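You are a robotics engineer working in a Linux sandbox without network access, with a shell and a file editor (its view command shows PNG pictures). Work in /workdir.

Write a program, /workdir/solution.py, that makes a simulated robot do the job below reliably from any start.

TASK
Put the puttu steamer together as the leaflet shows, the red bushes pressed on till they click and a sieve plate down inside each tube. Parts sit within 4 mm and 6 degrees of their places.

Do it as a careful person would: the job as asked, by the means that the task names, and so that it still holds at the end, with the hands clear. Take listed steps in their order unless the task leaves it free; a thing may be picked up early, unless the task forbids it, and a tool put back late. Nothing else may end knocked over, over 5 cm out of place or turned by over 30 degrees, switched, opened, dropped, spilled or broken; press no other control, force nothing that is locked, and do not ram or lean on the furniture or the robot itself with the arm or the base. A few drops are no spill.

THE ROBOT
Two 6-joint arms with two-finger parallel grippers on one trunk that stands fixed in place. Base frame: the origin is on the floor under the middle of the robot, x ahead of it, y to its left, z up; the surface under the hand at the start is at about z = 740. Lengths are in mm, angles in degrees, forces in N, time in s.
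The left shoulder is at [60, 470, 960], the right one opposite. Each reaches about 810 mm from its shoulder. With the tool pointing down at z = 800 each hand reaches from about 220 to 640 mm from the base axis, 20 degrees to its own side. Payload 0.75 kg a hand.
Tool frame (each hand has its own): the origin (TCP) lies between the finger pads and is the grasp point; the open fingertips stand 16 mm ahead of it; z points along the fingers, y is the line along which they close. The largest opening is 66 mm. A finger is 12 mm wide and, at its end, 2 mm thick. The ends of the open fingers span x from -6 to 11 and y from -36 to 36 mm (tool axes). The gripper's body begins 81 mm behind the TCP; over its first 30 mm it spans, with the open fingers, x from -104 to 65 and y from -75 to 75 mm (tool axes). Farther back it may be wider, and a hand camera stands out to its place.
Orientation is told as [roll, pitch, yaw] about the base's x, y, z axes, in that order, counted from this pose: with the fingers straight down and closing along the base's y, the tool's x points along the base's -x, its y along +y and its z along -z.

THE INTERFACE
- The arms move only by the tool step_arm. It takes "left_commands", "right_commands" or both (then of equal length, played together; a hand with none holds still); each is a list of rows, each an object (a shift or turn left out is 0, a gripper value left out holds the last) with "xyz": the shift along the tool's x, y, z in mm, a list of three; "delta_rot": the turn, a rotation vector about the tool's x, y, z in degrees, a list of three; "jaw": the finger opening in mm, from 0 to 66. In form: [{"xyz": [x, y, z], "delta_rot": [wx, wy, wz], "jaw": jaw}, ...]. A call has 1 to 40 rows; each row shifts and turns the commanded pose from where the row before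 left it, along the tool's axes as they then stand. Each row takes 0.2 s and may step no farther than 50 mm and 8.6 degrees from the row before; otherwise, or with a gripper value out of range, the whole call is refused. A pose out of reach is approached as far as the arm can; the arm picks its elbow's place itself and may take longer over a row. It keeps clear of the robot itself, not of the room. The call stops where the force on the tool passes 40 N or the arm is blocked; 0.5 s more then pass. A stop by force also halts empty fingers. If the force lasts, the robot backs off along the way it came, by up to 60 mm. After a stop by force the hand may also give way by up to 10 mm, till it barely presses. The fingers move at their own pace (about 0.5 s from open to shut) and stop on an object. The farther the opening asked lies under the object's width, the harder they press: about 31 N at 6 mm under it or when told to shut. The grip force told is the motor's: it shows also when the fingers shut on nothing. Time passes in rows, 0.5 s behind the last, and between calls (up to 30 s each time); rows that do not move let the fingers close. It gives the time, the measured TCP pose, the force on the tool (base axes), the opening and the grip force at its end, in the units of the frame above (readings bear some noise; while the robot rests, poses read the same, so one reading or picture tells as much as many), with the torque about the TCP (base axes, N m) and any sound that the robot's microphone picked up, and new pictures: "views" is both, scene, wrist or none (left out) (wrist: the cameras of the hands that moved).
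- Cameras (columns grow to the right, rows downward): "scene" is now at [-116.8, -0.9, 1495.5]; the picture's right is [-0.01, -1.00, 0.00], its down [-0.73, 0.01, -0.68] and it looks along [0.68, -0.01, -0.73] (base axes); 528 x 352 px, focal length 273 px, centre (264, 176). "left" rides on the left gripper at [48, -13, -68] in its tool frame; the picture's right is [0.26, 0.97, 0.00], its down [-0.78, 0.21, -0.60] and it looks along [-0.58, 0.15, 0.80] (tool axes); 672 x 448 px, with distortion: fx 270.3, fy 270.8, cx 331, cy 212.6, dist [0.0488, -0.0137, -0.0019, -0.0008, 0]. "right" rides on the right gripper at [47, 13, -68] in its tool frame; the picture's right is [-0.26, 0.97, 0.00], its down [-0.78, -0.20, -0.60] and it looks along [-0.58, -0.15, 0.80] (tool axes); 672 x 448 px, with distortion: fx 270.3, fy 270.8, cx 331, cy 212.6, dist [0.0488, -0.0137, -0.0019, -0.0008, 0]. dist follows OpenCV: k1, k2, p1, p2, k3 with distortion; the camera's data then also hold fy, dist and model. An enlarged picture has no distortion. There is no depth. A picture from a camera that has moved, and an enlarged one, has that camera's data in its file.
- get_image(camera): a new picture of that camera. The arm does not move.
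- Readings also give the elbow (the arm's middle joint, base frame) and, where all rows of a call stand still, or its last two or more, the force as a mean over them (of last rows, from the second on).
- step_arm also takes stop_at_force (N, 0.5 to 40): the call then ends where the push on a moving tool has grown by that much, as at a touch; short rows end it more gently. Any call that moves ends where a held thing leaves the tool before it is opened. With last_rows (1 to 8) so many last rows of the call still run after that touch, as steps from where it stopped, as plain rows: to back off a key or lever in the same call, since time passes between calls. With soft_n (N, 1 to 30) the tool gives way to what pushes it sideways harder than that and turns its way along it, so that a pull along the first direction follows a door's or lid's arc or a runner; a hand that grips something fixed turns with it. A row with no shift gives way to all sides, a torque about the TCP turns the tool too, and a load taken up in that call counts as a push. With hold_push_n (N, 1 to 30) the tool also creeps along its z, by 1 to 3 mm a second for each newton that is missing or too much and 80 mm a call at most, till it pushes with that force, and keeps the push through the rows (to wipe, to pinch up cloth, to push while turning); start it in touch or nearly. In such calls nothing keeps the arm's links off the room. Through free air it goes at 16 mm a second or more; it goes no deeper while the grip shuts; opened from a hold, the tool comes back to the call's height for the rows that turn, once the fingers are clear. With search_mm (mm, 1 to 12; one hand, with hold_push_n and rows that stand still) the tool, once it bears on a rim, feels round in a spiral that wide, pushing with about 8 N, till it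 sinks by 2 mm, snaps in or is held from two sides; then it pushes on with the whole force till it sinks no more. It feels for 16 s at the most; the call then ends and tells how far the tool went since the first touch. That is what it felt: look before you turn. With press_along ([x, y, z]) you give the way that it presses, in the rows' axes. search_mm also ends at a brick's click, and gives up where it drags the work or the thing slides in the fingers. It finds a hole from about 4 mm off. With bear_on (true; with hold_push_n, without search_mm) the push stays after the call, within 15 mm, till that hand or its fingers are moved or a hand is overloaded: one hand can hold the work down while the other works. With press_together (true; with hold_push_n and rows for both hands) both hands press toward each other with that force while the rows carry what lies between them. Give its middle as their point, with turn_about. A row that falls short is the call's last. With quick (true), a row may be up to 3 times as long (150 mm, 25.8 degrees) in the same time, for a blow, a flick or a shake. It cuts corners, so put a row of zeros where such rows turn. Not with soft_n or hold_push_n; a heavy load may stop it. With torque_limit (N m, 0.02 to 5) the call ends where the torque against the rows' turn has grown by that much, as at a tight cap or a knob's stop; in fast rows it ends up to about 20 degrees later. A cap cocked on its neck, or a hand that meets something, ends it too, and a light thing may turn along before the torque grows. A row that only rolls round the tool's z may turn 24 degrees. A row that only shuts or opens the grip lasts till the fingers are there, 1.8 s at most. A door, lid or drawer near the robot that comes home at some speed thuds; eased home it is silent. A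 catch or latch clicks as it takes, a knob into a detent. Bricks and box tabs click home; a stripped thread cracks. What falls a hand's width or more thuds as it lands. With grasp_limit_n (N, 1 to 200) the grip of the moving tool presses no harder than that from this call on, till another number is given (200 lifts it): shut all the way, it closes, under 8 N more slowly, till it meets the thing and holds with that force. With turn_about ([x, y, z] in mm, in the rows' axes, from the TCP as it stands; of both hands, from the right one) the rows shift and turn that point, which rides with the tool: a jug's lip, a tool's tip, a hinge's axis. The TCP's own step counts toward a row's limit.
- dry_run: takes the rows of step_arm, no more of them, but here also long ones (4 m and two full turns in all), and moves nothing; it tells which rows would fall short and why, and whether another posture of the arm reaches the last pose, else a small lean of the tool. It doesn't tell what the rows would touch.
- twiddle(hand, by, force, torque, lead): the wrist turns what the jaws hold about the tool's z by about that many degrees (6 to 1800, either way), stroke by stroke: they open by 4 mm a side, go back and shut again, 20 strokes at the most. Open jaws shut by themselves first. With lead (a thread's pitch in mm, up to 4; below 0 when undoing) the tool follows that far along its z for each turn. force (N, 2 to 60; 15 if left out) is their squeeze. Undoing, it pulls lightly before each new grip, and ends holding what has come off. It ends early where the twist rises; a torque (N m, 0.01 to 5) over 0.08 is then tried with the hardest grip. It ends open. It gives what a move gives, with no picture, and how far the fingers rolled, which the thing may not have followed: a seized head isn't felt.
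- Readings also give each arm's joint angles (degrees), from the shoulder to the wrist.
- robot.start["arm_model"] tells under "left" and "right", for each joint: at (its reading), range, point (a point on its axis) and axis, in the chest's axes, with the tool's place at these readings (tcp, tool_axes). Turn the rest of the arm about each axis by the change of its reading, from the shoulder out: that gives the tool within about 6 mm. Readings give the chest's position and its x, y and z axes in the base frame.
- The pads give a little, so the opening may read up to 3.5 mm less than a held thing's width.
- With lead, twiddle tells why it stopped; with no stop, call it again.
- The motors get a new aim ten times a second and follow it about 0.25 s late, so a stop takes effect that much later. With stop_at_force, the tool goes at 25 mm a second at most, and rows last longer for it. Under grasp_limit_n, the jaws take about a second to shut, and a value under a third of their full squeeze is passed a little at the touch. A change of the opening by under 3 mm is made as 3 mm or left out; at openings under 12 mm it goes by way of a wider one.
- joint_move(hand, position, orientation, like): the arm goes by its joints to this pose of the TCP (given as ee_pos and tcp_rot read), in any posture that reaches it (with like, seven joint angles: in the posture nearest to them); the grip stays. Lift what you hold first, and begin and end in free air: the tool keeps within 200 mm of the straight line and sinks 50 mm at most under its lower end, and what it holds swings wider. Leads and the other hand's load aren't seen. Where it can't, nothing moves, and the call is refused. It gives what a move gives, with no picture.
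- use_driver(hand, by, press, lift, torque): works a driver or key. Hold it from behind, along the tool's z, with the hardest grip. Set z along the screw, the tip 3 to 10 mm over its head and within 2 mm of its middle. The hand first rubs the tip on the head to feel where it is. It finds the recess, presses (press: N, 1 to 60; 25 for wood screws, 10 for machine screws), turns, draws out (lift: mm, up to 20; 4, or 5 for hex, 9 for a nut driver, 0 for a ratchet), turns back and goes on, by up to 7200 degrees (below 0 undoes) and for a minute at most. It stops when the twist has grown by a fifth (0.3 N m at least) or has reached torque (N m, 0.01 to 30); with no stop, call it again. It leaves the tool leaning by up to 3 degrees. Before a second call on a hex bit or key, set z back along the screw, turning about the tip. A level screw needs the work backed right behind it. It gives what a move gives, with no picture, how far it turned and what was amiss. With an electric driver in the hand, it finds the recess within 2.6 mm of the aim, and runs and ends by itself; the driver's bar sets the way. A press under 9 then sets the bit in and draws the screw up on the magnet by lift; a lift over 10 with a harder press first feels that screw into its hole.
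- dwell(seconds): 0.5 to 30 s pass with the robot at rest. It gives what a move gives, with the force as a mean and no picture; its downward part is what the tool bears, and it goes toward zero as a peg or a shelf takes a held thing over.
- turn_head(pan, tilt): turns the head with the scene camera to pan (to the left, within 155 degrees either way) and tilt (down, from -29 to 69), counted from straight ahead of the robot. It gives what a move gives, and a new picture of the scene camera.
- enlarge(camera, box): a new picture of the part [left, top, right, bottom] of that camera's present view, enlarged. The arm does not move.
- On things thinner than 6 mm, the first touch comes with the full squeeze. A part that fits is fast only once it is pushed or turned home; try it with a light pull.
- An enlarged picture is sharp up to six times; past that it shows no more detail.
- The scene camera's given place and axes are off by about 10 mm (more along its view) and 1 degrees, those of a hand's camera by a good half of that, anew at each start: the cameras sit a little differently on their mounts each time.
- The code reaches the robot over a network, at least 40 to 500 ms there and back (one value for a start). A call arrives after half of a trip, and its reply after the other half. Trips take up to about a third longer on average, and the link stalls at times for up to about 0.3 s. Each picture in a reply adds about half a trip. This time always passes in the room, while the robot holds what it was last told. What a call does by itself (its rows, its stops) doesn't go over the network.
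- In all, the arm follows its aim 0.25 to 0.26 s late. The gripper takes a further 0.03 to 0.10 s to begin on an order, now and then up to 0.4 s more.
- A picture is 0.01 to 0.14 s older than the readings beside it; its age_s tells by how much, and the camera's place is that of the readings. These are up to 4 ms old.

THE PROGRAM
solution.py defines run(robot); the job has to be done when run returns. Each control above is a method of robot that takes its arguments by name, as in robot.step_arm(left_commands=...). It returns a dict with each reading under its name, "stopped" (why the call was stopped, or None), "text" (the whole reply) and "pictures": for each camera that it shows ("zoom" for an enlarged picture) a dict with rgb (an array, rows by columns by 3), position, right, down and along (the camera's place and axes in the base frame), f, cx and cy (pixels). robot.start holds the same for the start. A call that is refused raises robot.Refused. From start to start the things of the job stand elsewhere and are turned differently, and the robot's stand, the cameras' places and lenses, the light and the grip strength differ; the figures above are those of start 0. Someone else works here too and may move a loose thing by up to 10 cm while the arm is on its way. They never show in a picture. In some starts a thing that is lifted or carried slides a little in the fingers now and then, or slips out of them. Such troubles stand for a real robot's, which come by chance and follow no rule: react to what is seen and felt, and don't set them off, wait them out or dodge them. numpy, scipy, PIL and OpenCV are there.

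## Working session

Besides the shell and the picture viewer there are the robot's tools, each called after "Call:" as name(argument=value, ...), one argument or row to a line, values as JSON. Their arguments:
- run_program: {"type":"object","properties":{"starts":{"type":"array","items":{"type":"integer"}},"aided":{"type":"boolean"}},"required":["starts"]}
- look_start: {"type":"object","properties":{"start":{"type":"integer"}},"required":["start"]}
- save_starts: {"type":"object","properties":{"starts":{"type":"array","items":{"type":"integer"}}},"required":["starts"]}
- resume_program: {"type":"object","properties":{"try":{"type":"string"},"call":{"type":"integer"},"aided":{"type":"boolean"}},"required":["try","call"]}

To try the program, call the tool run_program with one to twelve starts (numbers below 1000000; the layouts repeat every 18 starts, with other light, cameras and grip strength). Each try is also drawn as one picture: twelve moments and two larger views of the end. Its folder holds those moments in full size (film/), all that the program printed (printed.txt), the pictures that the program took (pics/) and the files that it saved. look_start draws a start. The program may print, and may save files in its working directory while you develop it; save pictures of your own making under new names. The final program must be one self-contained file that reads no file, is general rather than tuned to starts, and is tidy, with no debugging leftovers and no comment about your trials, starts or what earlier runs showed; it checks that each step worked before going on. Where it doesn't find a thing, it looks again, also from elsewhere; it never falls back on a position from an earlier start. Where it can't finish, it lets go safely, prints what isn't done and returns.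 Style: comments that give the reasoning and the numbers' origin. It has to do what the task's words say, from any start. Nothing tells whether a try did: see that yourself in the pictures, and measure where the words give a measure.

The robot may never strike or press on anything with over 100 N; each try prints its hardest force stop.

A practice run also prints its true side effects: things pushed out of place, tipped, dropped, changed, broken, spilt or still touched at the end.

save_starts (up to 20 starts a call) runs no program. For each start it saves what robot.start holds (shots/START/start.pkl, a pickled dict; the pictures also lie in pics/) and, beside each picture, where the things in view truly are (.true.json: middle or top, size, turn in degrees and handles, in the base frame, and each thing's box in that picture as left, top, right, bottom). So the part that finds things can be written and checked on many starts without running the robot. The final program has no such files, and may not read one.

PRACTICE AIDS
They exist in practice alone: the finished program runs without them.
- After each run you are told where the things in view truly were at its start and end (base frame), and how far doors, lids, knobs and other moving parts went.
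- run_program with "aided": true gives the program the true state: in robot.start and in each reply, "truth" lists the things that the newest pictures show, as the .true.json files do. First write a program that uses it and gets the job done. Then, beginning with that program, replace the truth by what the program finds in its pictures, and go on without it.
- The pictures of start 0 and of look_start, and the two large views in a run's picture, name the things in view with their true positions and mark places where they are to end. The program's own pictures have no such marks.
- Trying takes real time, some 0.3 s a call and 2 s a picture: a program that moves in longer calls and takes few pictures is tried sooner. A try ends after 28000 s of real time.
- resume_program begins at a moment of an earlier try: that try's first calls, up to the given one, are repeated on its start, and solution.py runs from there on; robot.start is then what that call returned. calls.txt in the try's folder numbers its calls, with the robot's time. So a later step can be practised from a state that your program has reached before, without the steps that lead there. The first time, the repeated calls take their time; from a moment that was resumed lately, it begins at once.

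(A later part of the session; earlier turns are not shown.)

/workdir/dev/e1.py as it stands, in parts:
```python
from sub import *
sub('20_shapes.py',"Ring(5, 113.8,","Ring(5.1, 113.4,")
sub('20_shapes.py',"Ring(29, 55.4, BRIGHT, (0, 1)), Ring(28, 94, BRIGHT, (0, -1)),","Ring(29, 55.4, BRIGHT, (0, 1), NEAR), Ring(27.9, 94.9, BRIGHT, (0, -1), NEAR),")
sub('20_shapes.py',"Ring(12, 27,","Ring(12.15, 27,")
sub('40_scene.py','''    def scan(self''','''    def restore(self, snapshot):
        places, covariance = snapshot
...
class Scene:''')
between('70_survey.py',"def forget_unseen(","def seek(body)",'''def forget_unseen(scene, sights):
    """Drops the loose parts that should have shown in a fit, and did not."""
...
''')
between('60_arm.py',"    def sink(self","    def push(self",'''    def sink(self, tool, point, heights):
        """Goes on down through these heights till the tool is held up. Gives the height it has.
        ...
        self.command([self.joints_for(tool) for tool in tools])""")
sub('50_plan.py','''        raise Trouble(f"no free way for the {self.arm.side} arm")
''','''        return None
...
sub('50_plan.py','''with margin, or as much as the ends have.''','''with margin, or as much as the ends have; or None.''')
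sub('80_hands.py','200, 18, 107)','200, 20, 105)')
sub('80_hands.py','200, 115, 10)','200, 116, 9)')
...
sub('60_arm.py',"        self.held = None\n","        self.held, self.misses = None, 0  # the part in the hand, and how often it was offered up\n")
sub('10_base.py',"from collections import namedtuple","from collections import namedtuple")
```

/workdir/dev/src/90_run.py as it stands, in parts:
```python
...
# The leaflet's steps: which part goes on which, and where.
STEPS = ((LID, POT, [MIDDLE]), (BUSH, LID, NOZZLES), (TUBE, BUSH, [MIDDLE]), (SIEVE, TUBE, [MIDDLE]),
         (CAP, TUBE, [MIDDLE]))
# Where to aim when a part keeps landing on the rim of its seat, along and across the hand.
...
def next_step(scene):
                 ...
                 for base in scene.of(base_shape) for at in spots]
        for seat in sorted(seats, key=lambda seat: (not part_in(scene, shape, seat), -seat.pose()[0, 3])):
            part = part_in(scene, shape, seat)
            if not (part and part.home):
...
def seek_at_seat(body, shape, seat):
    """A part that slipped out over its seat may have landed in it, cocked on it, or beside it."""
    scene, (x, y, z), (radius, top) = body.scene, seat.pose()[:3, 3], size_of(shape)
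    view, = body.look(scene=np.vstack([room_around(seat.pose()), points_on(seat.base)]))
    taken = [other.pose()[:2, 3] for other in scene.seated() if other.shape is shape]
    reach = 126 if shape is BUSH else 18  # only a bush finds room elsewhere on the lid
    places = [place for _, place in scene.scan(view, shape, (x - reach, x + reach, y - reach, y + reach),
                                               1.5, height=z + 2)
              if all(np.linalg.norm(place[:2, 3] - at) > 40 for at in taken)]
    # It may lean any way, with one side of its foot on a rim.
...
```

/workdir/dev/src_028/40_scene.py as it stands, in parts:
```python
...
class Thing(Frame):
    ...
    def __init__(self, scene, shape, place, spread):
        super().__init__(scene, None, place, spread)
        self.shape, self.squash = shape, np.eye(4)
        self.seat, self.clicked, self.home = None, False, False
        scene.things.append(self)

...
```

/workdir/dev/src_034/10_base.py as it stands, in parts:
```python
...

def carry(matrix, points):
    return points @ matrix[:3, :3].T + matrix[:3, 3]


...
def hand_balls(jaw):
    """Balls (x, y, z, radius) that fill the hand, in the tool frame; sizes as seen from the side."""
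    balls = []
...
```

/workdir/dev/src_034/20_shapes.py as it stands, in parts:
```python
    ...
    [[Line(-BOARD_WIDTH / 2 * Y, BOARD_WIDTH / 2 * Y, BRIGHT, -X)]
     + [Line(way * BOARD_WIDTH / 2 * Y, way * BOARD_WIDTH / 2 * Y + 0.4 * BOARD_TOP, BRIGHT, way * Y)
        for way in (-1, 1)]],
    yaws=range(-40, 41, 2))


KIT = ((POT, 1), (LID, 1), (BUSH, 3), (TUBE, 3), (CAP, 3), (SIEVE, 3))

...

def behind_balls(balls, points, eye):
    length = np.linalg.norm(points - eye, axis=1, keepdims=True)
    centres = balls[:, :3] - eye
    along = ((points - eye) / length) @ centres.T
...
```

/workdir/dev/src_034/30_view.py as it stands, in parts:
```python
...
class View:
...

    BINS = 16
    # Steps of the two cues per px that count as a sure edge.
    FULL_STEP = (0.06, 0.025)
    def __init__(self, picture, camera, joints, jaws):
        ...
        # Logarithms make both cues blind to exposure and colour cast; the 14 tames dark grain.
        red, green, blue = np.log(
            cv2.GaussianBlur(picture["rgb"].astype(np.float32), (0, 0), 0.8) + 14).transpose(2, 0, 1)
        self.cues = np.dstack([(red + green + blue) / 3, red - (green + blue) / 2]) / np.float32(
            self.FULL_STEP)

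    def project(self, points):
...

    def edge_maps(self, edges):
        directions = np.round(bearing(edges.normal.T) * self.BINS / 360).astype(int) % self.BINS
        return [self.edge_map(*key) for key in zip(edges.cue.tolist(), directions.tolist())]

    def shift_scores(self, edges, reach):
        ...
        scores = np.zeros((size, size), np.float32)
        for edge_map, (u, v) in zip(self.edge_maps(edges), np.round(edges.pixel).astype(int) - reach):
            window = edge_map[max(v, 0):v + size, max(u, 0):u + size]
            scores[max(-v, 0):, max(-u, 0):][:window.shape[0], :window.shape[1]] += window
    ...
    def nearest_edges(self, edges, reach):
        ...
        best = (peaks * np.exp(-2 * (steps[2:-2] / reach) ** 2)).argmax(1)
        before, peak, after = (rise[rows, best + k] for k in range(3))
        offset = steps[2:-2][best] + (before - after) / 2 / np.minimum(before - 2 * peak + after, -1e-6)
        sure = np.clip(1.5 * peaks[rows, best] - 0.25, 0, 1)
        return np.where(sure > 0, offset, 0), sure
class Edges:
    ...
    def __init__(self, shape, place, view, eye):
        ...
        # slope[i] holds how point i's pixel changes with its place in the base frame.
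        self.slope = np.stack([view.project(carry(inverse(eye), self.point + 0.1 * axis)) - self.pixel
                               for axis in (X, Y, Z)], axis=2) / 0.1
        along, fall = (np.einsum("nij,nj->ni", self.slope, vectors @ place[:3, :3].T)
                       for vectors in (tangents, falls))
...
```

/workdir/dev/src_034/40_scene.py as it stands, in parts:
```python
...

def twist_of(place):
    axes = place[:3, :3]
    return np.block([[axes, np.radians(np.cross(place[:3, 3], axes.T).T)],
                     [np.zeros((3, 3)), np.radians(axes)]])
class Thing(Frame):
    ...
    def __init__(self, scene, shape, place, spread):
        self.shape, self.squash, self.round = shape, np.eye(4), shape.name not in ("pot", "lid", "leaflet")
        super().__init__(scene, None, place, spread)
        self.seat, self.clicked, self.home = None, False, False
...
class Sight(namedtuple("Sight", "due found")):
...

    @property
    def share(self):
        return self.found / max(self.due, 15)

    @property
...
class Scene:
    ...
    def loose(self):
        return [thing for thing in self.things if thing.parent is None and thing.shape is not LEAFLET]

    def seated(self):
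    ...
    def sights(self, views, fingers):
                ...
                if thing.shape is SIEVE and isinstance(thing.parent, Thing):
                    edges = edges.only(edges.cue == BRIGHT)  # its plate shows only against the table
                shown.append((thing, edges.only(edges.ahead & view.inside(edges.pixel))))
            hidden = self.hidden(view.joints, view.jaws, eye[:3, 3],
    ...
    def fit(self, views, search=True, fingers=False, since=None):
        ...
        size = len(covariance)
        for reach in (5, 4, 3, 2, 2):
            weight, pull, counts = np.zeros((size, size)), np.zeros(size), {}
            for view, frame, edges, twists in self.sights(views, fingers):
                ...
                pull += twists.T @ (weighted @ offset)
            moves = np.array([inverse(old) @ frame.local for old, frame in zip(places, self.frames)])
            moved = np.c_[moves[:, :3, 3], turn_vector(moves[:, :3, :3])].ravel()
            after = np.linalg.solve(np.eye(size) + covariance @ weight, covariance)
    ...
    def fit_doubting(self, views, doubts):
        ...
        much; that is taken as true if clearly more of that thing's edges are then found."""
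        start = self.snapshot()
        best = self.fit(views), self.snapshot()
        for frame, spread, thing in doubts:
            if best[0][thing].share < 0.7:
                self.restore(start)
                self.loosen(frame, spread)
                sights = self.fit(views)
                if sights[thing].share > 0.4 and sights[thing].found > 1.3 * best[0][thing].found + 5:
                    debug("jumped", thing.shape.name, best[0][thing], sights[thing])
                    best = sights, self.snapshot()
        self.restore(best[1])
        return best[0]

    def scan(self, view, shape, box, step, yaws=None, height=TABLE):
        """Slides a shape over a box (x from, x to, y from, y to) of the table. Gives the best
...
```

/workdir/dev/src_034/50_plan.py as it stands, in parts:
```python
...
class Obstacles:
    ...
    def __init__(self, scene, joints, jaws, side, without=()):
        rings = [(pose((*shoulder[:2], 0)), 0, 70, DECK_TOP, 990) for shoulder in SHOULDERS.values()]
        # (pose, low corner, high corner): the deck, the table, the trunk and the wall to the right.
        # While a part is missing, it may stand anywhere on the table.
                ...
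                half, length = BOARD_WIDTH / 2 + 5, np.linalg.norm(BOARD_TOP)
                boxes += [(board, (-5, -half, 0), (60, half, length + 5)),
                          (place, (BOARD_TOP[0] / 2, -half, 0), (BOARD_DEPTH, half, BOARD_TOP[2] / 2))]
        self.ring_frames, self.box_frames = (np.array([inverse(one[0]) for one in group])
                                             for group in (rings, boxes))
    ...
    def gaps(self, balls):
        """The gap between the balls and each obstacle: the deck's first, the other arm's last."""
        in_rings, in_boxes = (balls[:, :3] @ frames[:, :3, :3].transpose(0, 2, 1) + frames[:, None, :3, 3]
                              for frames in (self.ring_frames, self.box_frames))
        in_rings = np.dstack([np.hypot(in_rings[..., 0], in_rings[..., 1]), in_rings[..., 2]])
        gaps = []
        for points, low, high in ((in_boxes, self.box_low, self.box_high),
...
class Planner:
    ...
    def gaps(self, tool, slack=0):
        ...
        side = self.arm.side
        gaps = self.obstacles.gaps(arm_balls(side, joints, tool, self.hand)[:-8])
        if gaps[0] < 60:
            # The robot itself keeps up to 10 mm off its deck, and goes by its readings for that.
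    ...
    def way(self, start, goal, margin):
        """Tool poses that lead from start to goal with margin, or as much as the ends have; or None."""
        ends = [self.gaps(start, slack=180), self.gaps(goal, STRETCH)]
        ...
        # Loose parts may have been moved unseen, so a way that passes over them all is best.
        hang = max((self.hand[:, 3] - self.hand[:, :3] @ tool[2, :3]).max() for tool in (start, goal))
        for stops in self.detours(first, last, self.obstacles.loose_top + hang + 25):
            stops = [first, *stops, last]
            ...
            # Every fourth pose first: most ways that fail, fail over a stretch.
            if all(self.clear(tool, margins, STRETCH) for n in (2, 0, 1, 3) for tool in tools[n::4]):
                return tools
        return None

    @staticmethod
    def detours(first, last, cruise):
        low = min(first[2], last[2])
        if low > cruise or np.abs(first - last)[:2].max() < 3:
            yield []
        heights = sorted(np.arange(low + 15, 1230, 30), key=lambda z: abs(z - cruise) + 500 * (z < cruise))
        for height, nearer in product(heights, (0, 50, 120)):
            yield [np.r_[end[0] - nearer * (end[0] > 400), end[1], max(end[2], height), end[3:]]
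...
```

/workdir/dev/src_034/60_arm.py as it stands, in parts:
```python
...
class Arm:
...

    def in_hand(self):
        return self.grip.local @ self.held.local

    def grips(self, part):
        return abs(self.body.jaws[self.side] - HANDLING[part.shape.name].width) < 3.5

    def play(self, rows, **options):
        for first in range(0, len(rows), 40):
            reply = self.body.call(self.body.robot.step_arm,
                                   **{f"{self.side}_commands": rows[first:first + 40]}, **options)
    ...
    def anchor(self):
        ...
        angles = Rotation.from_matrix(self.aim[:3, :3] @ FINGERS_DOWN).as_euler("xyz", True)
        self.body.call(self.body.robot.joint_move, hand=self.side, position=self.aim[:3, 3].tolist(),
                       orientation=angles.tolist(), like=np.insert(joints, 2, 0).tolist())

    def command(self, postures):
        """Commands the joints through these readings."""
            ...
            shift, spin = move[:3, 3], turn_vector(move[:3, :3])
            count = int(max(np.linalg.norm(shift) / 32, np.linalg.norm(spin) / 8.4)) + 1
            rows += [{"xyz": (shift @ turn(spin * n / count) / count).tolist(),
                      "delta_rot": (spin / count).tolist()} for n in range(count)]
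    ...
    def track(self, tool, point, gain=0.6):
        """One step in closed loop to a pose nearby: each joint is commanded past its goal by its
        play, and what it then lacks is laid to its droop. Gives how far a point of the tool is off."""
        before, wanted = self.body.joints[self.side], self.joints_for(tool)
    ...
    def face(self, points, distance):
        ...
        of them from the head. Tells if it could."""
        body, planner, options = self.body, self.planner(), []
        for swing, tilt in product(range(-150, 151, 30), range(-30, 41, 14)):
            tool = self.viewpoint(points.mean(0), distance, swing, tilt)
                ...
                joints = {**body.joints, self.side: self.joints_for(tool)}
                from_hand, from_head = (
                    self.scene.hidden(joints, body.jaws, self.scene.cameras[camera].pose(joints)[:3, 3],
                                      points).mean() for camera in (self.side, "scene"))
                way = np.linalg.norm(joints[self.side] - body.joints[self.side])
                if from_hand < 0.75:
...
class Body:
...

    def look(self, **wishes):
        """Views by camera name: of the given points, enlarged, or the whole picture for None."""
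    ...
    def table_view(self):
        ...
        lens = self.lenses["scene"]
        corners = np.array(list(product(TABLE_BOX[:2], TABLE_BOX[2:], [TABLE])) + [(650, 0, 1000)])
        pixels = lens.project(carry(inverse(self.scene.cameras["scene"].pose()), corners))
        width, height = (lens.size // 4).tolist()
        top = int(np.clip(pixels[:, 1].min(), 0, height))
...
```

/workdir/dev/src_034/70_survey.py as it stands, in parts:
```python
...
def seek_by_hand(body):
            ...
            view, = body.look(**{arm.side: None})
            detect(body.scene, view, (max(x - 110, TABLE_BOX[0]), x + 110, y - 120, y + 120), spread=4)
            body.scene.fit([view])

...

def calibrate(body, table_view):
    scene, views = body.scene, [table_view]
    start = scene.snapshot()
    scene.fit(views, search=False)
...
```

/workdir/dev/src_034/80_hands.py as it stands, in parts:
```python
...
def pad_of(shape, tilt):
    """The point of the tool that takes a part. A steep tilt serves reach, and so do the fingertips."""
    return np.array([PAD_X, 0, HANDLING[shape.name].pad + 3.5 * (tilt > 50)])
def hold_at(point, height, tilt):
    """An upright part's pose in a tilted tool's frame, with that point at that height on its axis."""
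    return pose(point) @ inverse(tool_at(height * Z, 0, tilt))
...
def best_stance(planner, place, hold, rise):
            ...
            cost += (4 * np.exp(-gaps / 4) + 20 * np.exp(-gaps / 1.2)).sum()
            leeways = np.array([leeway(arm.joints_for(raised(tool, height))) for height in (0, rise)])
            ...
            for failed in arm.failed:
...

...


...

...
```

```bash
cd /workdir/dev; cat > /tmp/e2.py <<'EOF'
import sys; sys.path.insert(0,'/workdir/dev')
from sub import *
f='10_base.py'
sub(f,'''"""Balls (x, y, z, radius) that fill the hand, in the tool frame; sizes as seen from the side."""''',
'''"""Balls (x, y, z, radius) that fill the hand, in the tool frame. The sizes are those of the
    robot's description, and of the hand's outline in pictures from the side."""''')
sub(f,'''def carry(matrix, points):
''','''def carry(matrix, points):
    """Points that are given in a pose's own frame, told in its parent's."""
''')
f='20_shapes.py'
sub(f,'''     + [Line(way * BOARD_WIDTH / 2 * Y, way * BOARD_WIDTH / 2 * Y + 0.4 * BOARD_TOP, BRIGHT, way * Y)
        for way in (-1, 1)]],
    yaws=range(-40, 41, 2))


KIT''','''     + [Line(side * BOARD_WIDTH / 2, side * BOARD_WIDTH / 2 + 0.4 * BOARD_TOP, BRIGHT, side)
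        for side in (-Y, Y)]],
    yaws=range(-40, 41, 2))
# The parts and their numbers, as the leaflet shows them.
KIT''')
sub(f,'''def behind_balls(balls, points, eye):
''','''def behind_balls(balls, points, eye):
    """Which points the balls hide from eye."""
''')
f='30_view.py'
sub(f,'''        red, green, blue = np.log(
            cv2.GaussianBlur(picture["rgb"].astype(np.float32), (0, 0), 0.8) + 14).transpose(2, 0, 1)
        self.cues = np.dstack([(red + green + blue) / 3, red - (green + blue) / 2]) / np.float32(
            self.FULL_STEP)
''','''        smooth = cv2.GaussianBlur(picture["rgb"].astype(np.float32), (0, 0), 0.8)
        red, green, blue = np.log(smooth + 14).transpose(2, 0, 1)
        cues = np.dstack([(red + green + blue) / 3, red - (green + blue) / 2])
        self.cues = cues / np.float32(self.FULL_STEP)
''')
sub(f,'''    BINS = 16
''','''    BINS = 16  # the directions of edges that are told apart
''')
sub(f,'''        for edge_map, (u, v) in zip(self.edge_maps(edges), np.round(edges.pixel).astype(int) - reach):
''','''        corners = np.round(edges.pixel).astype(int) - reach
        for edge_map, (u, v) in zip(self.edge_maps(edges), corners):
''')
sub(f,'''        before, peak, after = (rise[rows, best + k] for k in range(3))
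        offset = steps[2:-2][best] + (before - after) / 2 / np.minimum(before - 2 * peak + after, -1e-6)
''','''        # A parabola through the peak and its neighbours gives the fraction of a pixel.
        before, peak, after = (rise[rows, best + k] for k in range(3))
        bend = np.minimum(before - 2 * peak + after, -1e-6)
        offset = steps[2:-2][best] + (before - after) / 2 / bend
''')
sub(f,'''        self.slope = np.stack([view.project(carry(inverse(eye), self.point + 0.1 * axis)) - self.pixel
                               for axis in (X, Y, Z)], axis=2) / 0.1
''','''        nudged = [view.project(carry(inverse(eye), self.point + 0.1 * axis)) for axis in (X, Y, Z)]
        self.slope = (np.stack(nudged, axis=2) - self.pixel[..., None]) / 0.1
''')
sub(f,'''    def edge_maps(self, edges):
''','''    def edge_maps(self, edges):
        """The map that each of the edge points is to be sought in."""
''')
f='40_scene.py'
sub(f,'''        self.shape, self.squash, self.round = shape, np.eye(4), shape.name not in ("pot", "lid", "leaflet")
''','''        self.shape, self.squash = shape, np.eye(4)
        self.round = shape.name not in ("pot", "lid", "leaflet")
''')
sub(f,'''def twist_of(place):
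''','''def twist_of(place):
    """Turns small shifts and turns in a pose's own axes into such about the base's origin."""
''')
sub(f,'''        return [thing for thing in self.things if thing.parent is None and thing.shape is not LEAFLET]
''','''        return [thing for thing in self.on(None) if thing.shape is not LEAFLET]
''')
sub(f,'''                    edges = edges.only(edges.cue == BRIGHT)  # its plate shows only against the table
''','''                    edges = edges.only(edges.cue == BRIGHT)  # its plate shows only on the table
''')
sub(f,'''            moves = np.array([inverse(old) @ frame.local for old, frame in zip(places, self.frames)])
''','''            # One step of an iterated Kalman filter, which counts from the estimate at the start.
            moves = np.array([inverse(old) @ frame.local
                              for old, frame in zip(places, self.frames)])
''')
sub(f,'''        for reach in (5, 4, 3, 2, 2):
''','''        for reach in (5, 4, 3, 2, 2):  # px, narrowing as the estimate settles
''')
between(f,'''        start = self.snapshot()
        best = self.fit(views), self.snapshot()''','''    def scan(''','''        start = self.snapshot()
        best, state = self.fit(views), self.snapshot()
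        for frame, spread, thing in doubts:
            if best[thing].share < 0.7:
                self.restore(start)
                self.loosen(frame, spread)
                sights = self.fit(views)
                if sights[thing].share > 0.4 and sights[thing].found > 1.3 * best[thing].found + 5:
                    debug("jumped", thing.shape.name, best[thing], sights[thing])
                    best, state = sights, self.snapshot()
        self.restore(state)
        return best

''')
sub(f,'''    @property
    def gone(self):
''','''    @property
    def gone(self):
        """No more edges are found than a picture has there by chance."""
''')
f='50_plan.py'
sub(f,'''        rings = [(pose((*shoulder[:2], 0)), 0, 70, DECK_TOP, 990) for shoulder in SHOULDERS.values()]
''','''        # (pose, inner radius, outer radius, from height, to height): the arms' bases.
        rings = [(pose((x, y, 0)), 0, 70, DECK_TOP, 990) for x, y, _ in SHOULDERS.values()]
''')
sub(f,'''                boxes += [(board, (-5, -half, 0), (60, half, length + 5)),
                          (place, (BOARD_TOP[0] / 2, -half, 0), (BOARD_DEPTH, half, BOARD_TOP[2] / 2))]
''','''                x, _, z = BOARD_TOP / 2  # its prop stands behind and under its middle
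                boxes += [(board, (-5, -half, 0), (60, half, length + 5)),
                          (place, (x, -half, 0), (BOARD_DEPTH, half, z))]
''')
sub(f,'''        in_rings, in_boxes = (balls[:, :3] @ frames[:, :3, :3].transpose(0, 2, 1) + frames[:, None, :3, 3]
                              for frames in (self.ring_frames, self.box_frames))
''','''        in_rings, in_boxes = (
            balls[:, :3] @ frames[:, :3, :3].transpose(0, 2, 1) + frames[:, None, :3, 3]
            for frames in (self.ring_frames, self.box_frames))
''')
sub(f,'''"""Tool poses that lead from start to goal with margin, or as much as the ends have; or None."""''',
'''"""Tool poses from start to goal that keep margin, or as much as the ends have; or None."""''')
sub(f,'''        hang = max((self.hand[:, 3] - self.hand[:, :3] @ tool[2, :3]).max() for tool in (start, goal))
''','''        hang = np.max([self.hand[:, 3] - self.hand[:, :3] @ end[2, :3] for end in (start, goal)])
''')
sub(f,'''            if all(self.clear(tool, margins, STRETCH) for n in (2, 0, 1, 3) for tool in tools[n::4]):
''','''            if all(self.clear(tool, margins, STRETCH)
                   for n in (2, 0, 1, 3) for tool in tools[n::4]):
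''')
sub(f,'''    def detours(first, last, cruise):
''','''    def detours(first, last, cruise):
        """The stops of one way after another, the best first: straight if that is high enough,
        then up and across, drawn in where the arm is far out, and at last by random stops."""
''')
sub(f,'''        heights = sorted(np.arange(low + 15, 1230, 30), key=lambda z: abs(z - cruise) + 500 * (z < cruise))
''','''        heights = sorted(np.arange(low + 15, 1230, 30), key=lambda z: (z < cruise, abs(z - cruise)))
''')
sub(f,'''        gaps = self.obstacles.gaps(arm_balls(side, joints, tool, self.hand)[:-8])
''','''        gaps = self.obstacles.gaps(arm_balls(side, joints, tool, self.hand)[:-8])  # to the elbow
''')
f='60_arm.py'
sub(f,'''        self.body.call(self.body.robot.joint_move, hand=self.side, position=self.aim[:3, 3].tolist(),
                       orientation=angles.tolist(), like=np.insert(joints, 2, 0).tolist())
''','''        self.body.call(self.body.robot.joint_move, hand=self.side,
                       position=self.aim[:3, 3].tolist(), orientation=angles.tolist(),
                       like=np.insert(joints, 2, 0).tolist())
''')
sub(f,'''        play, and what it then lacks is laid to its droop. Gives how far a point of the tool is off."""''',
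'''        play, and what it then lacks is laid to its droop. Gives the error of a point of the tool."""''')
sub(f,'''        """One step in closed loop to a pose nearby: each joint is commanded past its goal by its
        play, and what it then lacks is laid to its droop. Gives the error of a point of the tool."""''',
'''        """One step in closed loop to a pose nearby: each joint is commanded past its goal by its
        play, and what it then lacks is laid to its droop. Gives the error of the tool's point."""''')
sub(f,'''            count = int(max(np.linalg.norm(shift) / 32, np.linalg.norm(spin) / 8.4)) + 1
''','''            # A row may turn by 8.6 degrees; 32 mm in its 0.2 s is a gentle pace for a load.
            count = int(max(np.linalg.norm(shift) / 32, np.linalg.norm(spin) / 8.4)) + 1
''')
sub(f,'''                from_hand, from_head = (
                    self.scene.hidden(joints, body.jaws, self.scene.cameras[camera].pose(joints)[:3, 3],
                                      points).mean() for camera in (self.side, "scene"))
''','''                eyes = [self.scene.cameras[name].pose(joints)[:3, 3] for name in (self.side, "scene")]
                from_hand, from_head = (self.scene.hidden(joints, body.jaws, eye, points).mean()
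                                        for eye in eyes)
''')
sub(f,'''        body, planner, options = self.body, self.planner(), []
''','''        body, scene, planner, options = self.body, self.scene, self.planner(), []
''')
sub(f,'''                eyes = [self.scene.cameras[name].pose(joints)[:3, 3] for name in (self.side, "scene")]
                from_hand, from_head = (self.scene.hidden(joints, body.jaws, eye, points).mean()
''','''                eyes = [scene.cameras[name].pose(joints)[:3, 3] for name in (self.side, "scene")]
                from_hand, from_head = (scene.hidden(joints, body.jaws, eye, points).mean()
''')
between(f,'''    def look(self, **wishes):''',None,'''    def picture(self, camera, box=None):
        if box is None:
            return self.robot.get_image(camera=camera)["pictures"][camera]
        return self.robot.enlarge(camera=camera, box=box)["pictures"]["zoom"]

    def look(self, **wishes):
        """Views by camera name: of the given points, enlarged, or the whole picture for None."""
        self.call(self.robot.dwell, seconds=0.5)
        before = self.joints
        pictures = [self.picture(name, None if points is None else self.box_around(name, points))
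                    for name, points in wishes.items()]
        # The arms creep for seconds after a move, so each picture gets readings in between.
        self.call(self.robot.dwell, seconds=0.5)
        views = []
        for number, (camera, picture) in enumerate(zip(wishes, pictures), start=1):
            share = number / (len(pictures) + 3)
            joints = {side: (1 - share) * before[side] + share * self.joints[side] for side in SIDES}
            views.append(View(picture, camera, joints, self.jaws))
        return views

    def table_view(self):
        """The head camera's picture, pieced together from fourfold enlargements of the table."""
        lens = self.lenses["scene"]
        corners = np.array(list(product(TABLE_BOX[:2], TABLE_BOX[2:], [TABLE])) + [(650, 0, 1000)])
        pixels = lens.project(carry(inverse(self.scene.cameras["scene"].pose()), corners))
        width, height = (lens.size // 4).tolist()
        top = int(np.clip(pixels[:, 1].min(), 0, height))
        rows = min(int(np.ptp(pixels[:, 1]) / height) + 1, 3)
        tiles = [[self.picture("scene", [u, v, u + width, v + height])
                  for u in range(0, 4 * width, width)]
                 for v in range(top, top + rows * height, height)]
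        whole = np.vstack([np.hstack([tile["rgb"] for tile in row]) for row in tiles])
        return View({**tiles[0][0], "rgb": whole}, "scene", self.joints, self.jaws)


''')
sub(f,'''            joints = {side: (1 - share) * before[side] + share * self.joints[side] for side in SIDES}
''','''            joints = {side: before[side] + share * (self.joints[side] - before[side])
                      for side in SIDES}
''')
sub(f,'''        corners = np.array(list(product(TABLE_BOX[:2], TABLE_BOX[2:], [TABLE])) + [(650, 0, 1000)])
        pixels = lens.project(carry(inverse(self.scene.cameras["scene"].pose()), corners))
''','''        corners = list(product(TABLE_BOX[:2], TABLE_BOX[2:], [TABLE]))
        corners.append((650, 0, 1000))  # the top of the steamer, once it stands
        pixels = lens.project(carry(inverse(self.scene.cameras["scene"].pose()), np.array(corners)))
''')
sub(f,'''    def grips(self, part):
''','''    def grips(self, part):
        """Whether the jaws read that part's width, give or take the 3.5 mm that the pads yield."""
''')
sub(f,'''    def play(self, rows, **options):
''','''    def play(self, rows, **options):
        """Plays rows, in calls of the 40 that one may have. Raises Trouble at a stop or a slip."""
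''')
sub(f,'''    def in_hand(self):
''','''    def in_hand(self):
        """The held part's pose in the tool frame."""
''')
f='70_survey.py'
sub(f,'''            detect(body.scene, view, (max(x - 110, TABLE_BOX[0]), x + 110, y - 120, y + 120), spread=4)
''','''            box = (max(x - 110, TABLE_BOX[0]), x + 110, y - 120, y + 120)
            detect(body.scene, view, box, spread=4)
''')
sub(f,'''def calibrate(body, table_view):
''','''def calibrate(body, table_view):
    """Finds the errors of the arms and cameras from ten views of the parts by each hand."""
''')
f='80_hands.py'
sub(f,'''"""The point of the tool that takes a part. A steep tilt serves reach, and so do the fingertips."""''',
'''"""The point of the tool that takes a part. A steep tilt is for reach, so it takes the tips."""''')
sub(f,'''"""An upright part's pose in a tilted tool's frame, with that point at that height on its axis."""''',
'''"""An upright part's pose in a tilted tool's frame, with point at that height on its axis."""''')
sub(f,'''            leeways = np.array([leeway(arm.joints_for(raised(tool, height))) for height in (0, rise)])
''','''            leeways = np.array([leeway(arm.joints_for(end)) for end in (tool, raised(tool, rise))])
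''')
sub(f,'''            for failed in arm.failed:
                apart = inverse(failed) @ tool
                cost += 8 * np.exp(-((apart[:3, 3] / 40) ** 2 + (turn_vector(apart[:3, :3]) / 20) ** 2).sum())
''','''            for failed in arm.failed:  # keep some 40 mm or 20 degrees from what did not work
                apart = inverse(failed) @ tool
                apart = np.r_[apart[:3, 3] / 40, turn_vector(apart[:3, :3]) / 20]
                cost += 8 * np.exp(-apart @ apart)
''')
sub(f,'''                onward = (stance_costs(arms[second], part, place, 15) + leaves[second]).min() + detour
                costs = takes[first] + stance_costs(arms[first], part, place, 15) + onward
''','''                onward = (stance_costs(arms[second], part, place, 15) + leaves[second]).min()
                costs = takes[first] + stance_costs(arms[first], part, place, 15) + detour + onward
''')
sub(f,'''    scene, seat = body.scene, part.seat
    for again''','''    scene, seat = body.scene, part.seat
    jump = ASKEW if seat.base else on_table(8, yaw=4)
    for again''')
sub(f,'''jump=ASKEW if seat.base else on_table(8, yaw=4))[part]''','''jump)[part]''')
between(f,'''    seat, opening, top = bush.seat, 39''','''    if yaw is None:
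        raise Trouble("neither arm can press''','''    seat, opening, options = bush.seat, 39, []  # the opening is midway across the rubber
    for arm in body.arms.values():
        planner = arm.planner(opening, without=[bush])
        way = np.linalg.norm(arm.tool()[:2, 3] - seat.pose()[:2, 3])
        for tilt in TILTS:
            hold = hold_at(FINGERTIP, size_of(BUSH)[1], tilt)
            cost, yaw = best_stance(planner, seat.pose(), hold, 40)
            options.append((cost + (tilt / 30) ** 2 + way / 300, arm, hold, yaw))
    _, arm, hold, yaw = min(options, key=lambda option: option[0])
''')
sub(f,'''def take(body, arm, part, tilt):
''','''def take(body, arm, part, tilt):
    """Takes up a loose part, and measures how it lies in the hand."""
''')
sub(f,'''def room_around(place):
''','''def room_around(place):
    """The corners of a box that holds the tallest part at that place, and its neighbours."""
''')
f='90_run.py'
sub(f,'''STEPS = ((LID, POT, [MIDDLE]), (BUSH, LID, NOZZLES), (TUBE, BUSH, [MIDDLE]), (SIEVE, TUBE, [MIDDLE]),
         (CAP, TUBE, [MIDDLE]))''','''STEPS = ((LID, POT, [MIDDLE]), (BUSH, LID, NOZZLES), (TUBE, BUSH, [MIDDLE]),
         (SIEVE, TUBE, [MIDDLE]), (CAP, TUBE, [MIDDLE]))''')
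sub(f,'''        for seat in sorted(seats, key=lambda seat: (not part_in(scene, shape, seat), -seat.pose()[0, 3])):
''','''        seats.sort(key=lambda seat: (not part_in(scene, shape, seat), -seat.pose()[0, 3]))
        for seat in seats:
''')
sub(f,'''    places = [place for _, place in scene.scan(view, shape, (x - reach, x + reach, y - reach, y + reach),
                                               1.5, height=z + 2)
''','''    box = (x - reach, x + reach, y - reach, y + reach)
    places = [place for _, place in scene.scan(view, shape, box, 1.5, height=z + 2)
''')
EOF
python3 /tmp/e2.py; awk 'length>100{print FILENAME":"FNR": "$0}' src/*.py | grep -v "debug(" | cut -c1-150
cat > strip.py <<'EOF'
import ast,re
p='/workdir/solution.py'; s=open(p).read(); L=s.split('\n'); drop=set()
for n in ast.walk(ast.parse(s)):
    if isinstance(n,ast.Expr) and isinstance(n.value,ast.Call) and getattr(n.value.func,'id','') in('debug','trace','report'):
        drop|=set(range(n.lineno-1,n.end_lineno))
s='\n'.join(l for i,l in enumerate(L) if i not in drop).rstrip('\n')+'\n'
assert not re.search(r'\b(debug|trace|report|_R)\b',s)
ast.parse(s); open(p,'w').write(s)
EOF
cat > build.sh <<'EOF'
#!/bin/bash
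# build.sh [dev|stress] : joins the modules into solution.py
cd /workdir/dev; cat src/*.py > ../solution.py
if [ -n "$1" ]; then cat rec.py >> ../solution.py; else python3 strip.py; fi
if [ -n "$1" -a "$1" != dev ]; then cat $1.py >> ../solution.py; fi
python3 -c "import ast;ast.parse(open('/workdir/solution.py').read())"
EOF
./build.sh; wc ../solution.py; grep -n -B3 -A1 "^# -----" ../solution.py | grep -c . ; python3 - <<'EOF'
import ast,builtins
s=open('/workdir/solution.py').read(); t=ast.parse(s)
names={n.id for n in ast.walk(t) if isinstance(n,ast.Name) and isinstance(n.ctx,ast.Load)}|{n.attr for n in ast.walk(t) if isinstance(n,ast.Attribute)}
defs=[n.name for n in ast.walk(t) if isinstance(n,(ast.FunctionDef,ast.ClassDef))]+[n.id for b in t.body if isinstance(b,ast.Assign) for tt in b.targets for n in ast.walk(tt) if isinstance(n,ast.Name)]
print('unused',[d for d in defs if d not in names])
for f in ast.walk(t):
    if isinstance(f,ast.FunctionDef):
        st={n.id for n in ast.walk(f) if isinstance(n,ast.Name) and isinstance(n.ctx,ast.Store)}|{a.arg for a in f.args.args}; ld={n.id for n in ast.walk(f) if isinstance(n,ast.Name) and isinstance(n.ctx,ast.Load)}
        if st-ld-{'_','self'}: print(f.name,st-ld)
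EOF
```

```text
 1816 11512 90772 ../solution.py
59
unused ['__len__']
seek_at_seat {'top', '_'}
```

```bash
cd /workdir/dev; python3 - <<'EOF'
import sys; sys.path.insert(0,'/workdir/dev')
from sub import *
sub('90_run.py','''    scene, (x, y, z), (radius, top) = body.scene, seat.pose()[:3, 3], size_of(shape)
''','''    scene, (x, y, z), radius = body.scene, seat.pose()[:3, 3], size_of(shape)[0]
''')
EOF
./build.sh stress
```

```text
(no output)
```

Call:
run_program(
  starts=[34,41,2,6,8,11],
  aided=true,
)

```text
start 34: the program ran to its end; ended at 1464 s after 1046 calls; force stops 0; side effects: none; picture: runs/035_start34/film.png
truly, at the start (base frame, mm): steamer pot middle [499.0, 77.0, 780.0], turned -88.0 degrees; nozzle lid middle [542.0, 322.0, 762.0], turned -108.0 degrees; puttu tube middle [536.0, -118.0, 803.0], turned -77.0 degrees; sieve plate middle [538.0, -314.0, 797.0], turned 76.0 degrees; vented cap middle [317.0, -21.0, 760.0], turned 174.0 degrees; puttu tube middle [431.0, -226.0, 803.0], turned 87.0 degrees; sieve plate middle [349.0, -293.0, 797.0], turned 99.0 degrees; vented cap middle [412.0, -102.0, 760.0], turned -71.0 degrees; puttu tube middle [548.0, -232.0, 803.0], turned -67.0 degrees; sieve plate middle [693.0, -274.0, 797.0], turned 66.0 degrees; vented cap middle [296.0, -400.0, 760.0], turned 179.0 degrees; rubber bush middle [338.0, 87.0, 747.0], turned -93.0 degrees; rubber bush middle [413.0, 498.0, 747.0], turned 47.0 degrees; rubber bush middle [367.0, 353.0, 747.0], turned -41.0 degrees
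truly, at the end (base frame, mm): steamer pot middle [499.0, 77.0, 780.0], turned -88.0 degrees; nozzle lid middle [497.0, 77.0, 834.0], turned -155.0 degrees; puttu tube middle [462.0, -77.0, 768.0], turned -129.0 degrees; sieve plate middle [538.0, -314.0, 797.0], turned 76.0 degrees; vented cap middle [317.0, -21.0, 760.0], turned 174.0 degrees; puttu tube middle [431.0, -226.0, 803.0], turned 87.0 degrees; sieve plate middle [349.0, -293.0, 797.0], turned 99.0 degrees; vented cap middle [404.0, -112.0, 760.0], turned -71.0 degrees; puttu tube middle [525.0, 115.0, 886.0], turned 22.0 degrees; sieve plate middle [693.0, -274.0, 797.0], turned 66.0 degrees; vented cap middle [296.0, -400.0, 760.0], turned 179.0 degrees; rubber bush middle [517.0, 34.0, 832.0], turned -96.0 degrees; rubber bush middle [451.0, 81.0, 832.0], turned -43.0 degrees
the bush slipped out of the fingers
the bush slipped out of the fingers
the bush slipped out of the fingers
the right arm stopped: out of reach
the tube slipped out of the fingers
the right arm stopped: stopped in row 1 (right hand): the held thing left the tool; the commanded pose is now the measured one
the right arm stopped: out of reach
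a tube is not found
not in place: tube (2 of 3), cap (3 of 3), sieve (3 of 3)
cpu 249 calls 1046 MB 280

start 41: the program ran to its end; ended at 1723 s after 1505 calls; force stops 1, the hardest at 40 N; side effects: none; picture: runs/035_start41/film.png
truly, at the start (base frame, mm): steamer pot middle [496.0, 65.0, 780.0], turned -89.0 degrees; nozzle lid middle [560.0, 285.0, 762.0], turned -70.0 degrees; puttu tube middle [632.0, -206.0, 803.0], turned -38.0 degrees; sieve plate middle [477.0, -121.0, 797.0], turned -28.0 degrees; vented cap middle [357.0, -87.0, 760.0], turned 44.0 degrees; puttu tube middle [701.0, -76.0, 803.0], turned 141.0 degrees; sieve plate middle [568.0, -89.0, 797.0], turned 146.0 degrees; vented cap middle [446.0, -250.0, 760.0], turned -98.0 degrees; puttu tube middle [732.0, -334.0, 803.0], turned 103.0 degrees; sieve plate middle [536.0, -331.0, 797.0], turned -167.0 degrees; vented cap middle [494.0, -454.0, 760.0], turned -17.0 degrees; rubber bush middle [377.0, 244.0, 747.0], turned 22.0 degrees; rubber bush middle [366.0, 381.0, 747.0], turned -50.0 degrees; rubber bush middle [473.0, 446.0, 747.0], turned -141.0 degrees
truly, at the end (base frame, mm): steamer pot middle [496.0, 65.0, 780.0], turned -89.0 degrees; nozzle lid middle [496.0, 66.0, 834.0], turned -113.0 degrees; puttu tube middle [540.0, 48.0, 886.0], turned 20.0 degrees; vented cap middle [540.0, 47.0, 960.0], turned 44.0 degrees; puttu tube middle [458.0, 37.0, 886.0], turned -160.0 degrees; vented cap middle [489.0, 113.0, 960.0], turned -23.0 degrees; puttu tube middle [490.0, 113.0, 886.0], turned 163.0 degrees; vented cap middle [458.0, 37.0, 960.0], turned -32.0 degrees
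the bush slipped out of the fingers
the bush slipped out of the fingers
the bush slipped out of the fingers
the right arm stopped: stopped in row 3 (right hand): the force on the tool passed its limit at 40 N (the readings are from after the stop); the commanded pose is now the measured one
the tube slipped out of the fingers
the right arm stopped: out of reach
the sieve slipped out of the fingers
the sieve slipped out of the fingers
the cap slipped out of the fingers
the cap slipped out of the fingers
the steamer is put together
cpu 274 calls 1505 MB 281

start 2: the program ran to its end; ended at 1911 s after 1607 calls; force stops 0; side effects: none; picture: runs/035_start2/film.png
truly, at the start (base frame, mm): steamer pot middle [512.0, 129.0, 780.0], turned -90.0 degrees; nozzle lid middle [537.0, 387.0, 762.0], turned -18.0 degrees; puttu tube middle [585.0, -189.0, 803.0], turned 55.0 degrees; sieve plate middle [360.0, 51.0, 797.0], turned 169.0 degrees; vented cap middle [343.0, -70.0, 760.0], turned -115.0 degrees; puttu tube middle [550.0, -86.0, 803.0], turned -90.0 degrees; sieve plate middle [503.0, -8.0, 797.0], turned 74.0 degrees; vented cap middle [460.0, -181.0, 760.0], turned 67.0 degrees; puttu tube middle [417.0, -329.0, 803.0], turned -14.0 degrees; sieve plate middle [560.0, -306.0, 797.0], turned 143.0 degrees; vented cap middle [336.0, -205.0, 760.0], turned -93.0 degrees; rubber bush middle [358.0, 192.0, 747.0], turned 85.0 degrees; rubber bush middle [307.0, 277.0, 747.0], turned 121.0 degrees; rubber bush middle [298.0, 409.0, 747.0], turned -99.0 degrees
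truly, at the end (base frame, mm): steamer pot middle [512.0, 129.0, 780.0], turned -90.0 degrees; nozzle lid middle [511.0, 130.0, 834.0], turned -32.0 degrees; puttu tube middle [536.0, 169.0, 886.0], turned 115.0 degrees; vented cap middle [535.0, 169.0, 960.0], turned -145.0 degrees; puttu tube middle [464.0, 132.0, 886.0], turned -30.0 degrees; vented cap middle [533.0, 88.0, 960.0], turned 82.0 degrees; puttu tube middle [533.0, 88.0, 886.0], turned 2.0 degrees; vented cap middle [464.0, 132.0, 960.0], turned -18.0 degrees
the bush slipped out of the fingers
the bush slipped out of the fingers
the bush slipped out of the fingers
the tube slipped out of the fingers
the sieve slipped out of the fingers
the sieve slipped out of the fingers
the cap slipped out of the fingers
the steamer is put together
cpu 349 calls 1607 MB 284

start 6: the program ran to its end; ended at 1875 s after 1490 calls; force stops 0; side effects: none; picture: runs/035_start6/film.png
truly, at the start (base frame, mm): steamer pot middle [394.0, 66.0, 780.0], turned 87.0 degrees; nozzle lid middle [441.0, 320.0, 762.0], turned -168.0 degrees; puttu tube middle [447.0, -94.0, 803.0], turned -127.0 degrees; sieve plate middle [321.0, -391.0, 797.0], turned -88.0 degrees; vented cap middle [433.0, -394.0, 760.0], turned 3.0 degrees; puttu tube middle [638.0, -341.0, 803.0], turned -158.0 degrees; sieve plate middle [599.0, -158.0, 797.0], turned -151.0 degrees; vented cap middle [229.0, -6.0, 760.0], turned 158.0 degrees; puttu tube middle [391.0, -238.0, 803.0], turned 157.0 degrees; sieve plate middle [286.0, -128.0, 797.0], turned 85.0 degrees; vented cap middle [233.0, -242.0, 760.0], turned -151.0 degrees; rubber bush middle [210.0, 173.0, 747.0], turned 138.0 degrees; rubber bush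 middle [273.0, 251.0, 747.0], turned 90.0 degrees; rubber bush middle [209.0, 351.0, 747.0], turned 37.0 degrees; leaflet middle [672.0, 270.0, 873.0], turned -95.0 degrees
truly, at the end (base frame, mm): steamer pot middle [394.0, 66.0, 780.0], turned 87.0 degrees; nozzle lid middle [393.0, 64.0, 834.0], turned 162.0 degrees; puttu tube middle [439.0, 73.0, 886.0], turned -143.0 degrees; vented cap middle [380.0, 20.0, 960.0], turned -30.0 degrees; puttu tube middle [379.0, 19.0, 886.0], turned -80.0 degrees; vented cap middle [439.0, 73.0, 960.0], turned -142.0 degrees; puttu tube middle [363.0, 99.0, 886.0], turned 84.0 degrees; vented cap middle [362.0, 99.0, 960.0], turned 134.0 degrees
the lid slipped out of the fingers
the bush slipped out of the fingers
the bush is not where it was
the bush is not where it was
the bush slipped out of the fingers
the bush slipped out of the fingers
the tube stays 20 mm over its place
the tube stays 19 mm over its place
the tube slipped out of the fingers
the sieve slipped out of the fingers
the sieve slipped out of the fingers
the cap slipped out of the fingers
the cap slipped out of the fingers
the steamer is put together
cpu 268 calls 1490 MB 282

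start 8: the program ran to its end; ended at 2133 s after 1669 calls; force stops 0; side effects: none; picture: runs/035_start8/film.png
truly, at the start (base frame, mm): steamer pot middle [455.0, 150.0, 780.0], turned -95.0 degrees; nozzle lid middle [473.0, 416.0, 762.0], turned -73.0 degrees; puttu tube middle [414.0, -17.0, 803.0], turned 17.0 degrees; sieve plate middle [506.0, -2.0, 797.0], turned -161.0 degrees; vented cap middle [290.0, 9.0, 760.0], turned 114.0 degrees; puttu tube middle [555.0, -91.0, 803.0], turned 7.0 degrees; sieve plate middle [442.0, -113.0, 797.0], turned 162.0 degrees; vented cap middle [332.0, -319.0, 760.0], turned -128.0 degrees; puttu tube middle [449.0, -244.0, 803.0], turned 16.0 degrees; sieve plate middle [695.0, -179.0, 797.0], turned 19.0 degrees; vented cap middle [243.0, -108.0, 760.0], turned 114.0 degrees; rubber bush middle [275.0, 286.0, 747.0], turned -60.0 degrees; rubber bush middle [238.0, 397.0, 747.0], turned -102.0 degrees; rubber bush middle [372.0, 574.0, 747.0], turned -180.0 degrees
truly, at the end (base frame, mm): steamer pot middle [455.0, 150.0, 780.0], turned -95.0 degrees; nozzle lid middle [454.0, 150.0, 834.0], turned -118.0 degrees; puttu tube middle [495.0, 128.0, 886.0], turned 50.0 degrees; vented cap middle [496.0, 128.0, 960.0], turned 129.0 degrees; puttu tube middle [414.0, 125.0, 886.0], turned 10.0 degrees; vented cap middle [414.0, 125.0, 960.0], turned -82.0 degrees; puttu tube middle [453.0, 197.0, 886.0], turned 47.0 degrees; vented cap middle [452.0, 196.0, 960.0], turned -156.0 degrees
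the lid slipped out of the fingers
the bush slipped out of the fingers
the bush slipped out of the fingers
the tube slipped out of the fingers
the tube slipped out of the fingers
the tube stays 20 mm over its place
the tube stays 20 mm over its place
the sieve slipped out of the fingers
the sieve slipped out of the fingers
the cap slipped out of the fingers
the cap slipped out of the fingers
the cap slipped out of the fingers
the steamer is put together
cpu 354 calls 1669 MB 277

start 11: the program ran to its end; ended at 1998 s after 1265 calls; force stops 0; side effects: none; picture: runs/035_start11/film.png
truly, at the start (base frame, mm): steamer pot middle [365.0, 48.0, 780.0], turned -88.0 degrees; nozzle lid middle [498.0, 338.0, 762.0], turned 3.0 degrees; puttu tube middle [361.0, -147.0, 803.0], turned 58.0 degrees; sieve plate middle [402.0, -242.0, 797.0], turned 1.0 degrees; vented cap middle [249.0, -165.0, 760.0], turned -9.0 degrees; puttu tube middle [659.0, -289.0, 803.0], turned 112.0 degrees; sieve plate middle [515.0, -31.0, 797.0], turned 147.0 degrees; vented cap middle [517.0, -392.0, 760.0], turned -126.0 degrees; puttu tube middle [220.0, -289.0, 803.0], turned -56.0 degrees; sieve plate middle [220.0, -61.0, 797.0], turned -127.0 degrees; vented cap middle [561.0, -253.0, 760.0], turned 46.0 degrees; rubber bush middle [351.0, 302.0, 747.0], turned 172.0 degrees; rubber bush middle [306.0, 208.0, 747.0], turned 82.0 degrees; rubber bush middle [220.0, 332.0, 747.0], turned 78.0 degrees
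truly, at the end (base frame, mm): steamer pot middle [365.0, 48.0, 780.0], turned -88.0 degrees; nozzle lid middle [364.0, 47.0, 834.0], turned -43.0 degrees; puttu tube middle [378.0, 3.0, 886.0], turned 73.0 degrees; vented cap middle [397.0, 82.0, 960.0], turned 6.0 degrees; puttu tube middle [396.0, 82.0, 886.0], turned -174.0 degrees; vented cap middle [319.0, 58.0, 960.0], turned -6.0 degrees; puttu tube middle [319.0, 58.0, 886.0], turned -176.0 degrees; vented cap middle [378.0, 3.0, 960.0], turned 76.0 degrees
the lid slipped out of the fingers
the bush slipped out of the fingers
the bush is not where it was
the bush slipped out of the fingers
the sieve slipped out of the fingers
the sieve slipped out of the fingers
the cap slipped out of the fingers
the cap slipped out of the fingers
the steamer is put together
cpu 232 calls 1265 MB 280
```

```bash
cd /workdir; for s in 34 41; do echo == $s; grep -B5 -A3 -E "out of reach,|force on the tool|held thing left" runs/035_start$s/debug.txt | cut -c1-200 | sed 's/np.float64//g'; done
```

```text
== 34
[475] jumped lid Sight(due=(269.0), found=(88.85084915161133)) Sight(due=(270.0), found=(235.9190673828125))
[475] fit110 bush err[ 1.1  1.1 -1.5] true tilt 9 foot [871.0, 894.0] lean 12.5 z 873.1 | *bush:0.44/188
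[480] fit111 bush err[ 2.2  1.3 -1.5] true tilt 4 foot [901.0, 920.0] lean 0.9 z 900.9 | *bush:0.52/192
[483] FORCED SLIP bush [-0.07  1.07 41.59]
[485] TROUBLE the bush slipped out of the fingers
[494] >> right hand out of reach, approached as far as the arm can: row 17 (row 17: joint 4 at its end (1 is at the shoulder); short by 22.0 mm and 4.0 degrees)
[494] TROUBLE the right arm stopped: out of reach
[512] at seat? bush Sight(due=(208.0), found=(156.15975189208984)) [ 0.63 -0.26  0.45] 0.9084274330685619
[512] sits bush [ 0.63 -0.26  0.45] 0.9
--
[788] sits tube [ 1.12  0.66 -0.01] 0.1
[788] route tube [ 537. -124.] 2.5 right 43 [519.  27. 822.]
[794] fit177 tube err[-0.4  1.2 -0.1] true tilt 0 foot [740.0, 865.0] lean 0.1 z 740.0 | *tube:0.91/177
[807] fit178 tube err[-0.4  1.3 -0.2] true tilt 0 foot [740.0, 865.0] lean 0.1 z 740.0 | *tube:0.34/161 sieve:0.00/12
[819] width 55.2 off [-0.37 -0.77 -0.2 ]
[824] >> stopped in row 1 (right hand): the held thing left the tool; the commanded pose is now the measured one
[824] TROUBLE the right arm stopped: stopped in row 1 (right hand): the held thing left the tool; the commanded pose is now the measured one
[833] >> right hand out of reach, approached as far as the arm can: row 19 (row 19: joint 4 at its end (1 is at the shoulder); short by 12.0 mm and 3.0 degrees)
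[833] TROUBLE the right arm stopped: out of reach
[842] unseen cap [ 413. -108.] Sight(due=(76.0), found=(7.202515125274658))
[842] detect scene cap 0.99 [ 404. -118.]
== 41
[768] fit135 tube err[ 2.5  0.3 -0.2] true tilt 0 foot [740.0, 865.0] lean 0.2 z 739.9 | *tube:0.82/186
[782] fit136 tube err[ 2.1  0.2 -0.2] true tilt 0 foot [740.0, 865.0] lean 0.2 z 739.9 | *tube:0.51/205
[792] width 55.4 off [0.98 1.01 0.41]
[801] fit137 tube err[ 3.  -0.2 -1.4] true tilt 3 foot [748.0, 876.0] lean 2.5 z 747.8 | sieve:0.04/12 *tube:0.70/177
[802] >> stops so far: 1, the hardest at 40 N
[802] >> stopped in row 3 (right hand): the force on the tool passed its limit at 40 N (the readings are from after the stop); the commanded pose is now the measured one
[802] TROUBLE the right arm stopped: stopped in row 3 (right hand): the force on the tool passed its limit at 40 N (the readings are from after the stop); the commanded pose is now the measured one
[803] >> stops so far: 1, the hardest at 40 N
[804] >> stops so far: 1, the hardest at 40 N
[805] >> stops so far: 1, the hardest at 40 N
--
[821] >> stops so far: 1, the hardest at 40 N
[822] >> stops so far: 1, the hardest at 40 N
[823] >> stops so far: 1, the hardest at 40 N
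[824] >> stops so far: 1, the hardest at 40 N
[825] >> stops so far: 1, the hardest at 40 N
[826] >> right hand out of reach, approached as far as the arm can: row 19 (row 19: joint 4 at its end (1 is at the shoulder); short by 10.0 mm and 3.0 degrees)
[826] >> stops so far: 1, the hardest at 40 N
[826] TROUBLE the right arm stopped: out of reach
[827] >> stops so far: 1, the hardest at 40 N
```

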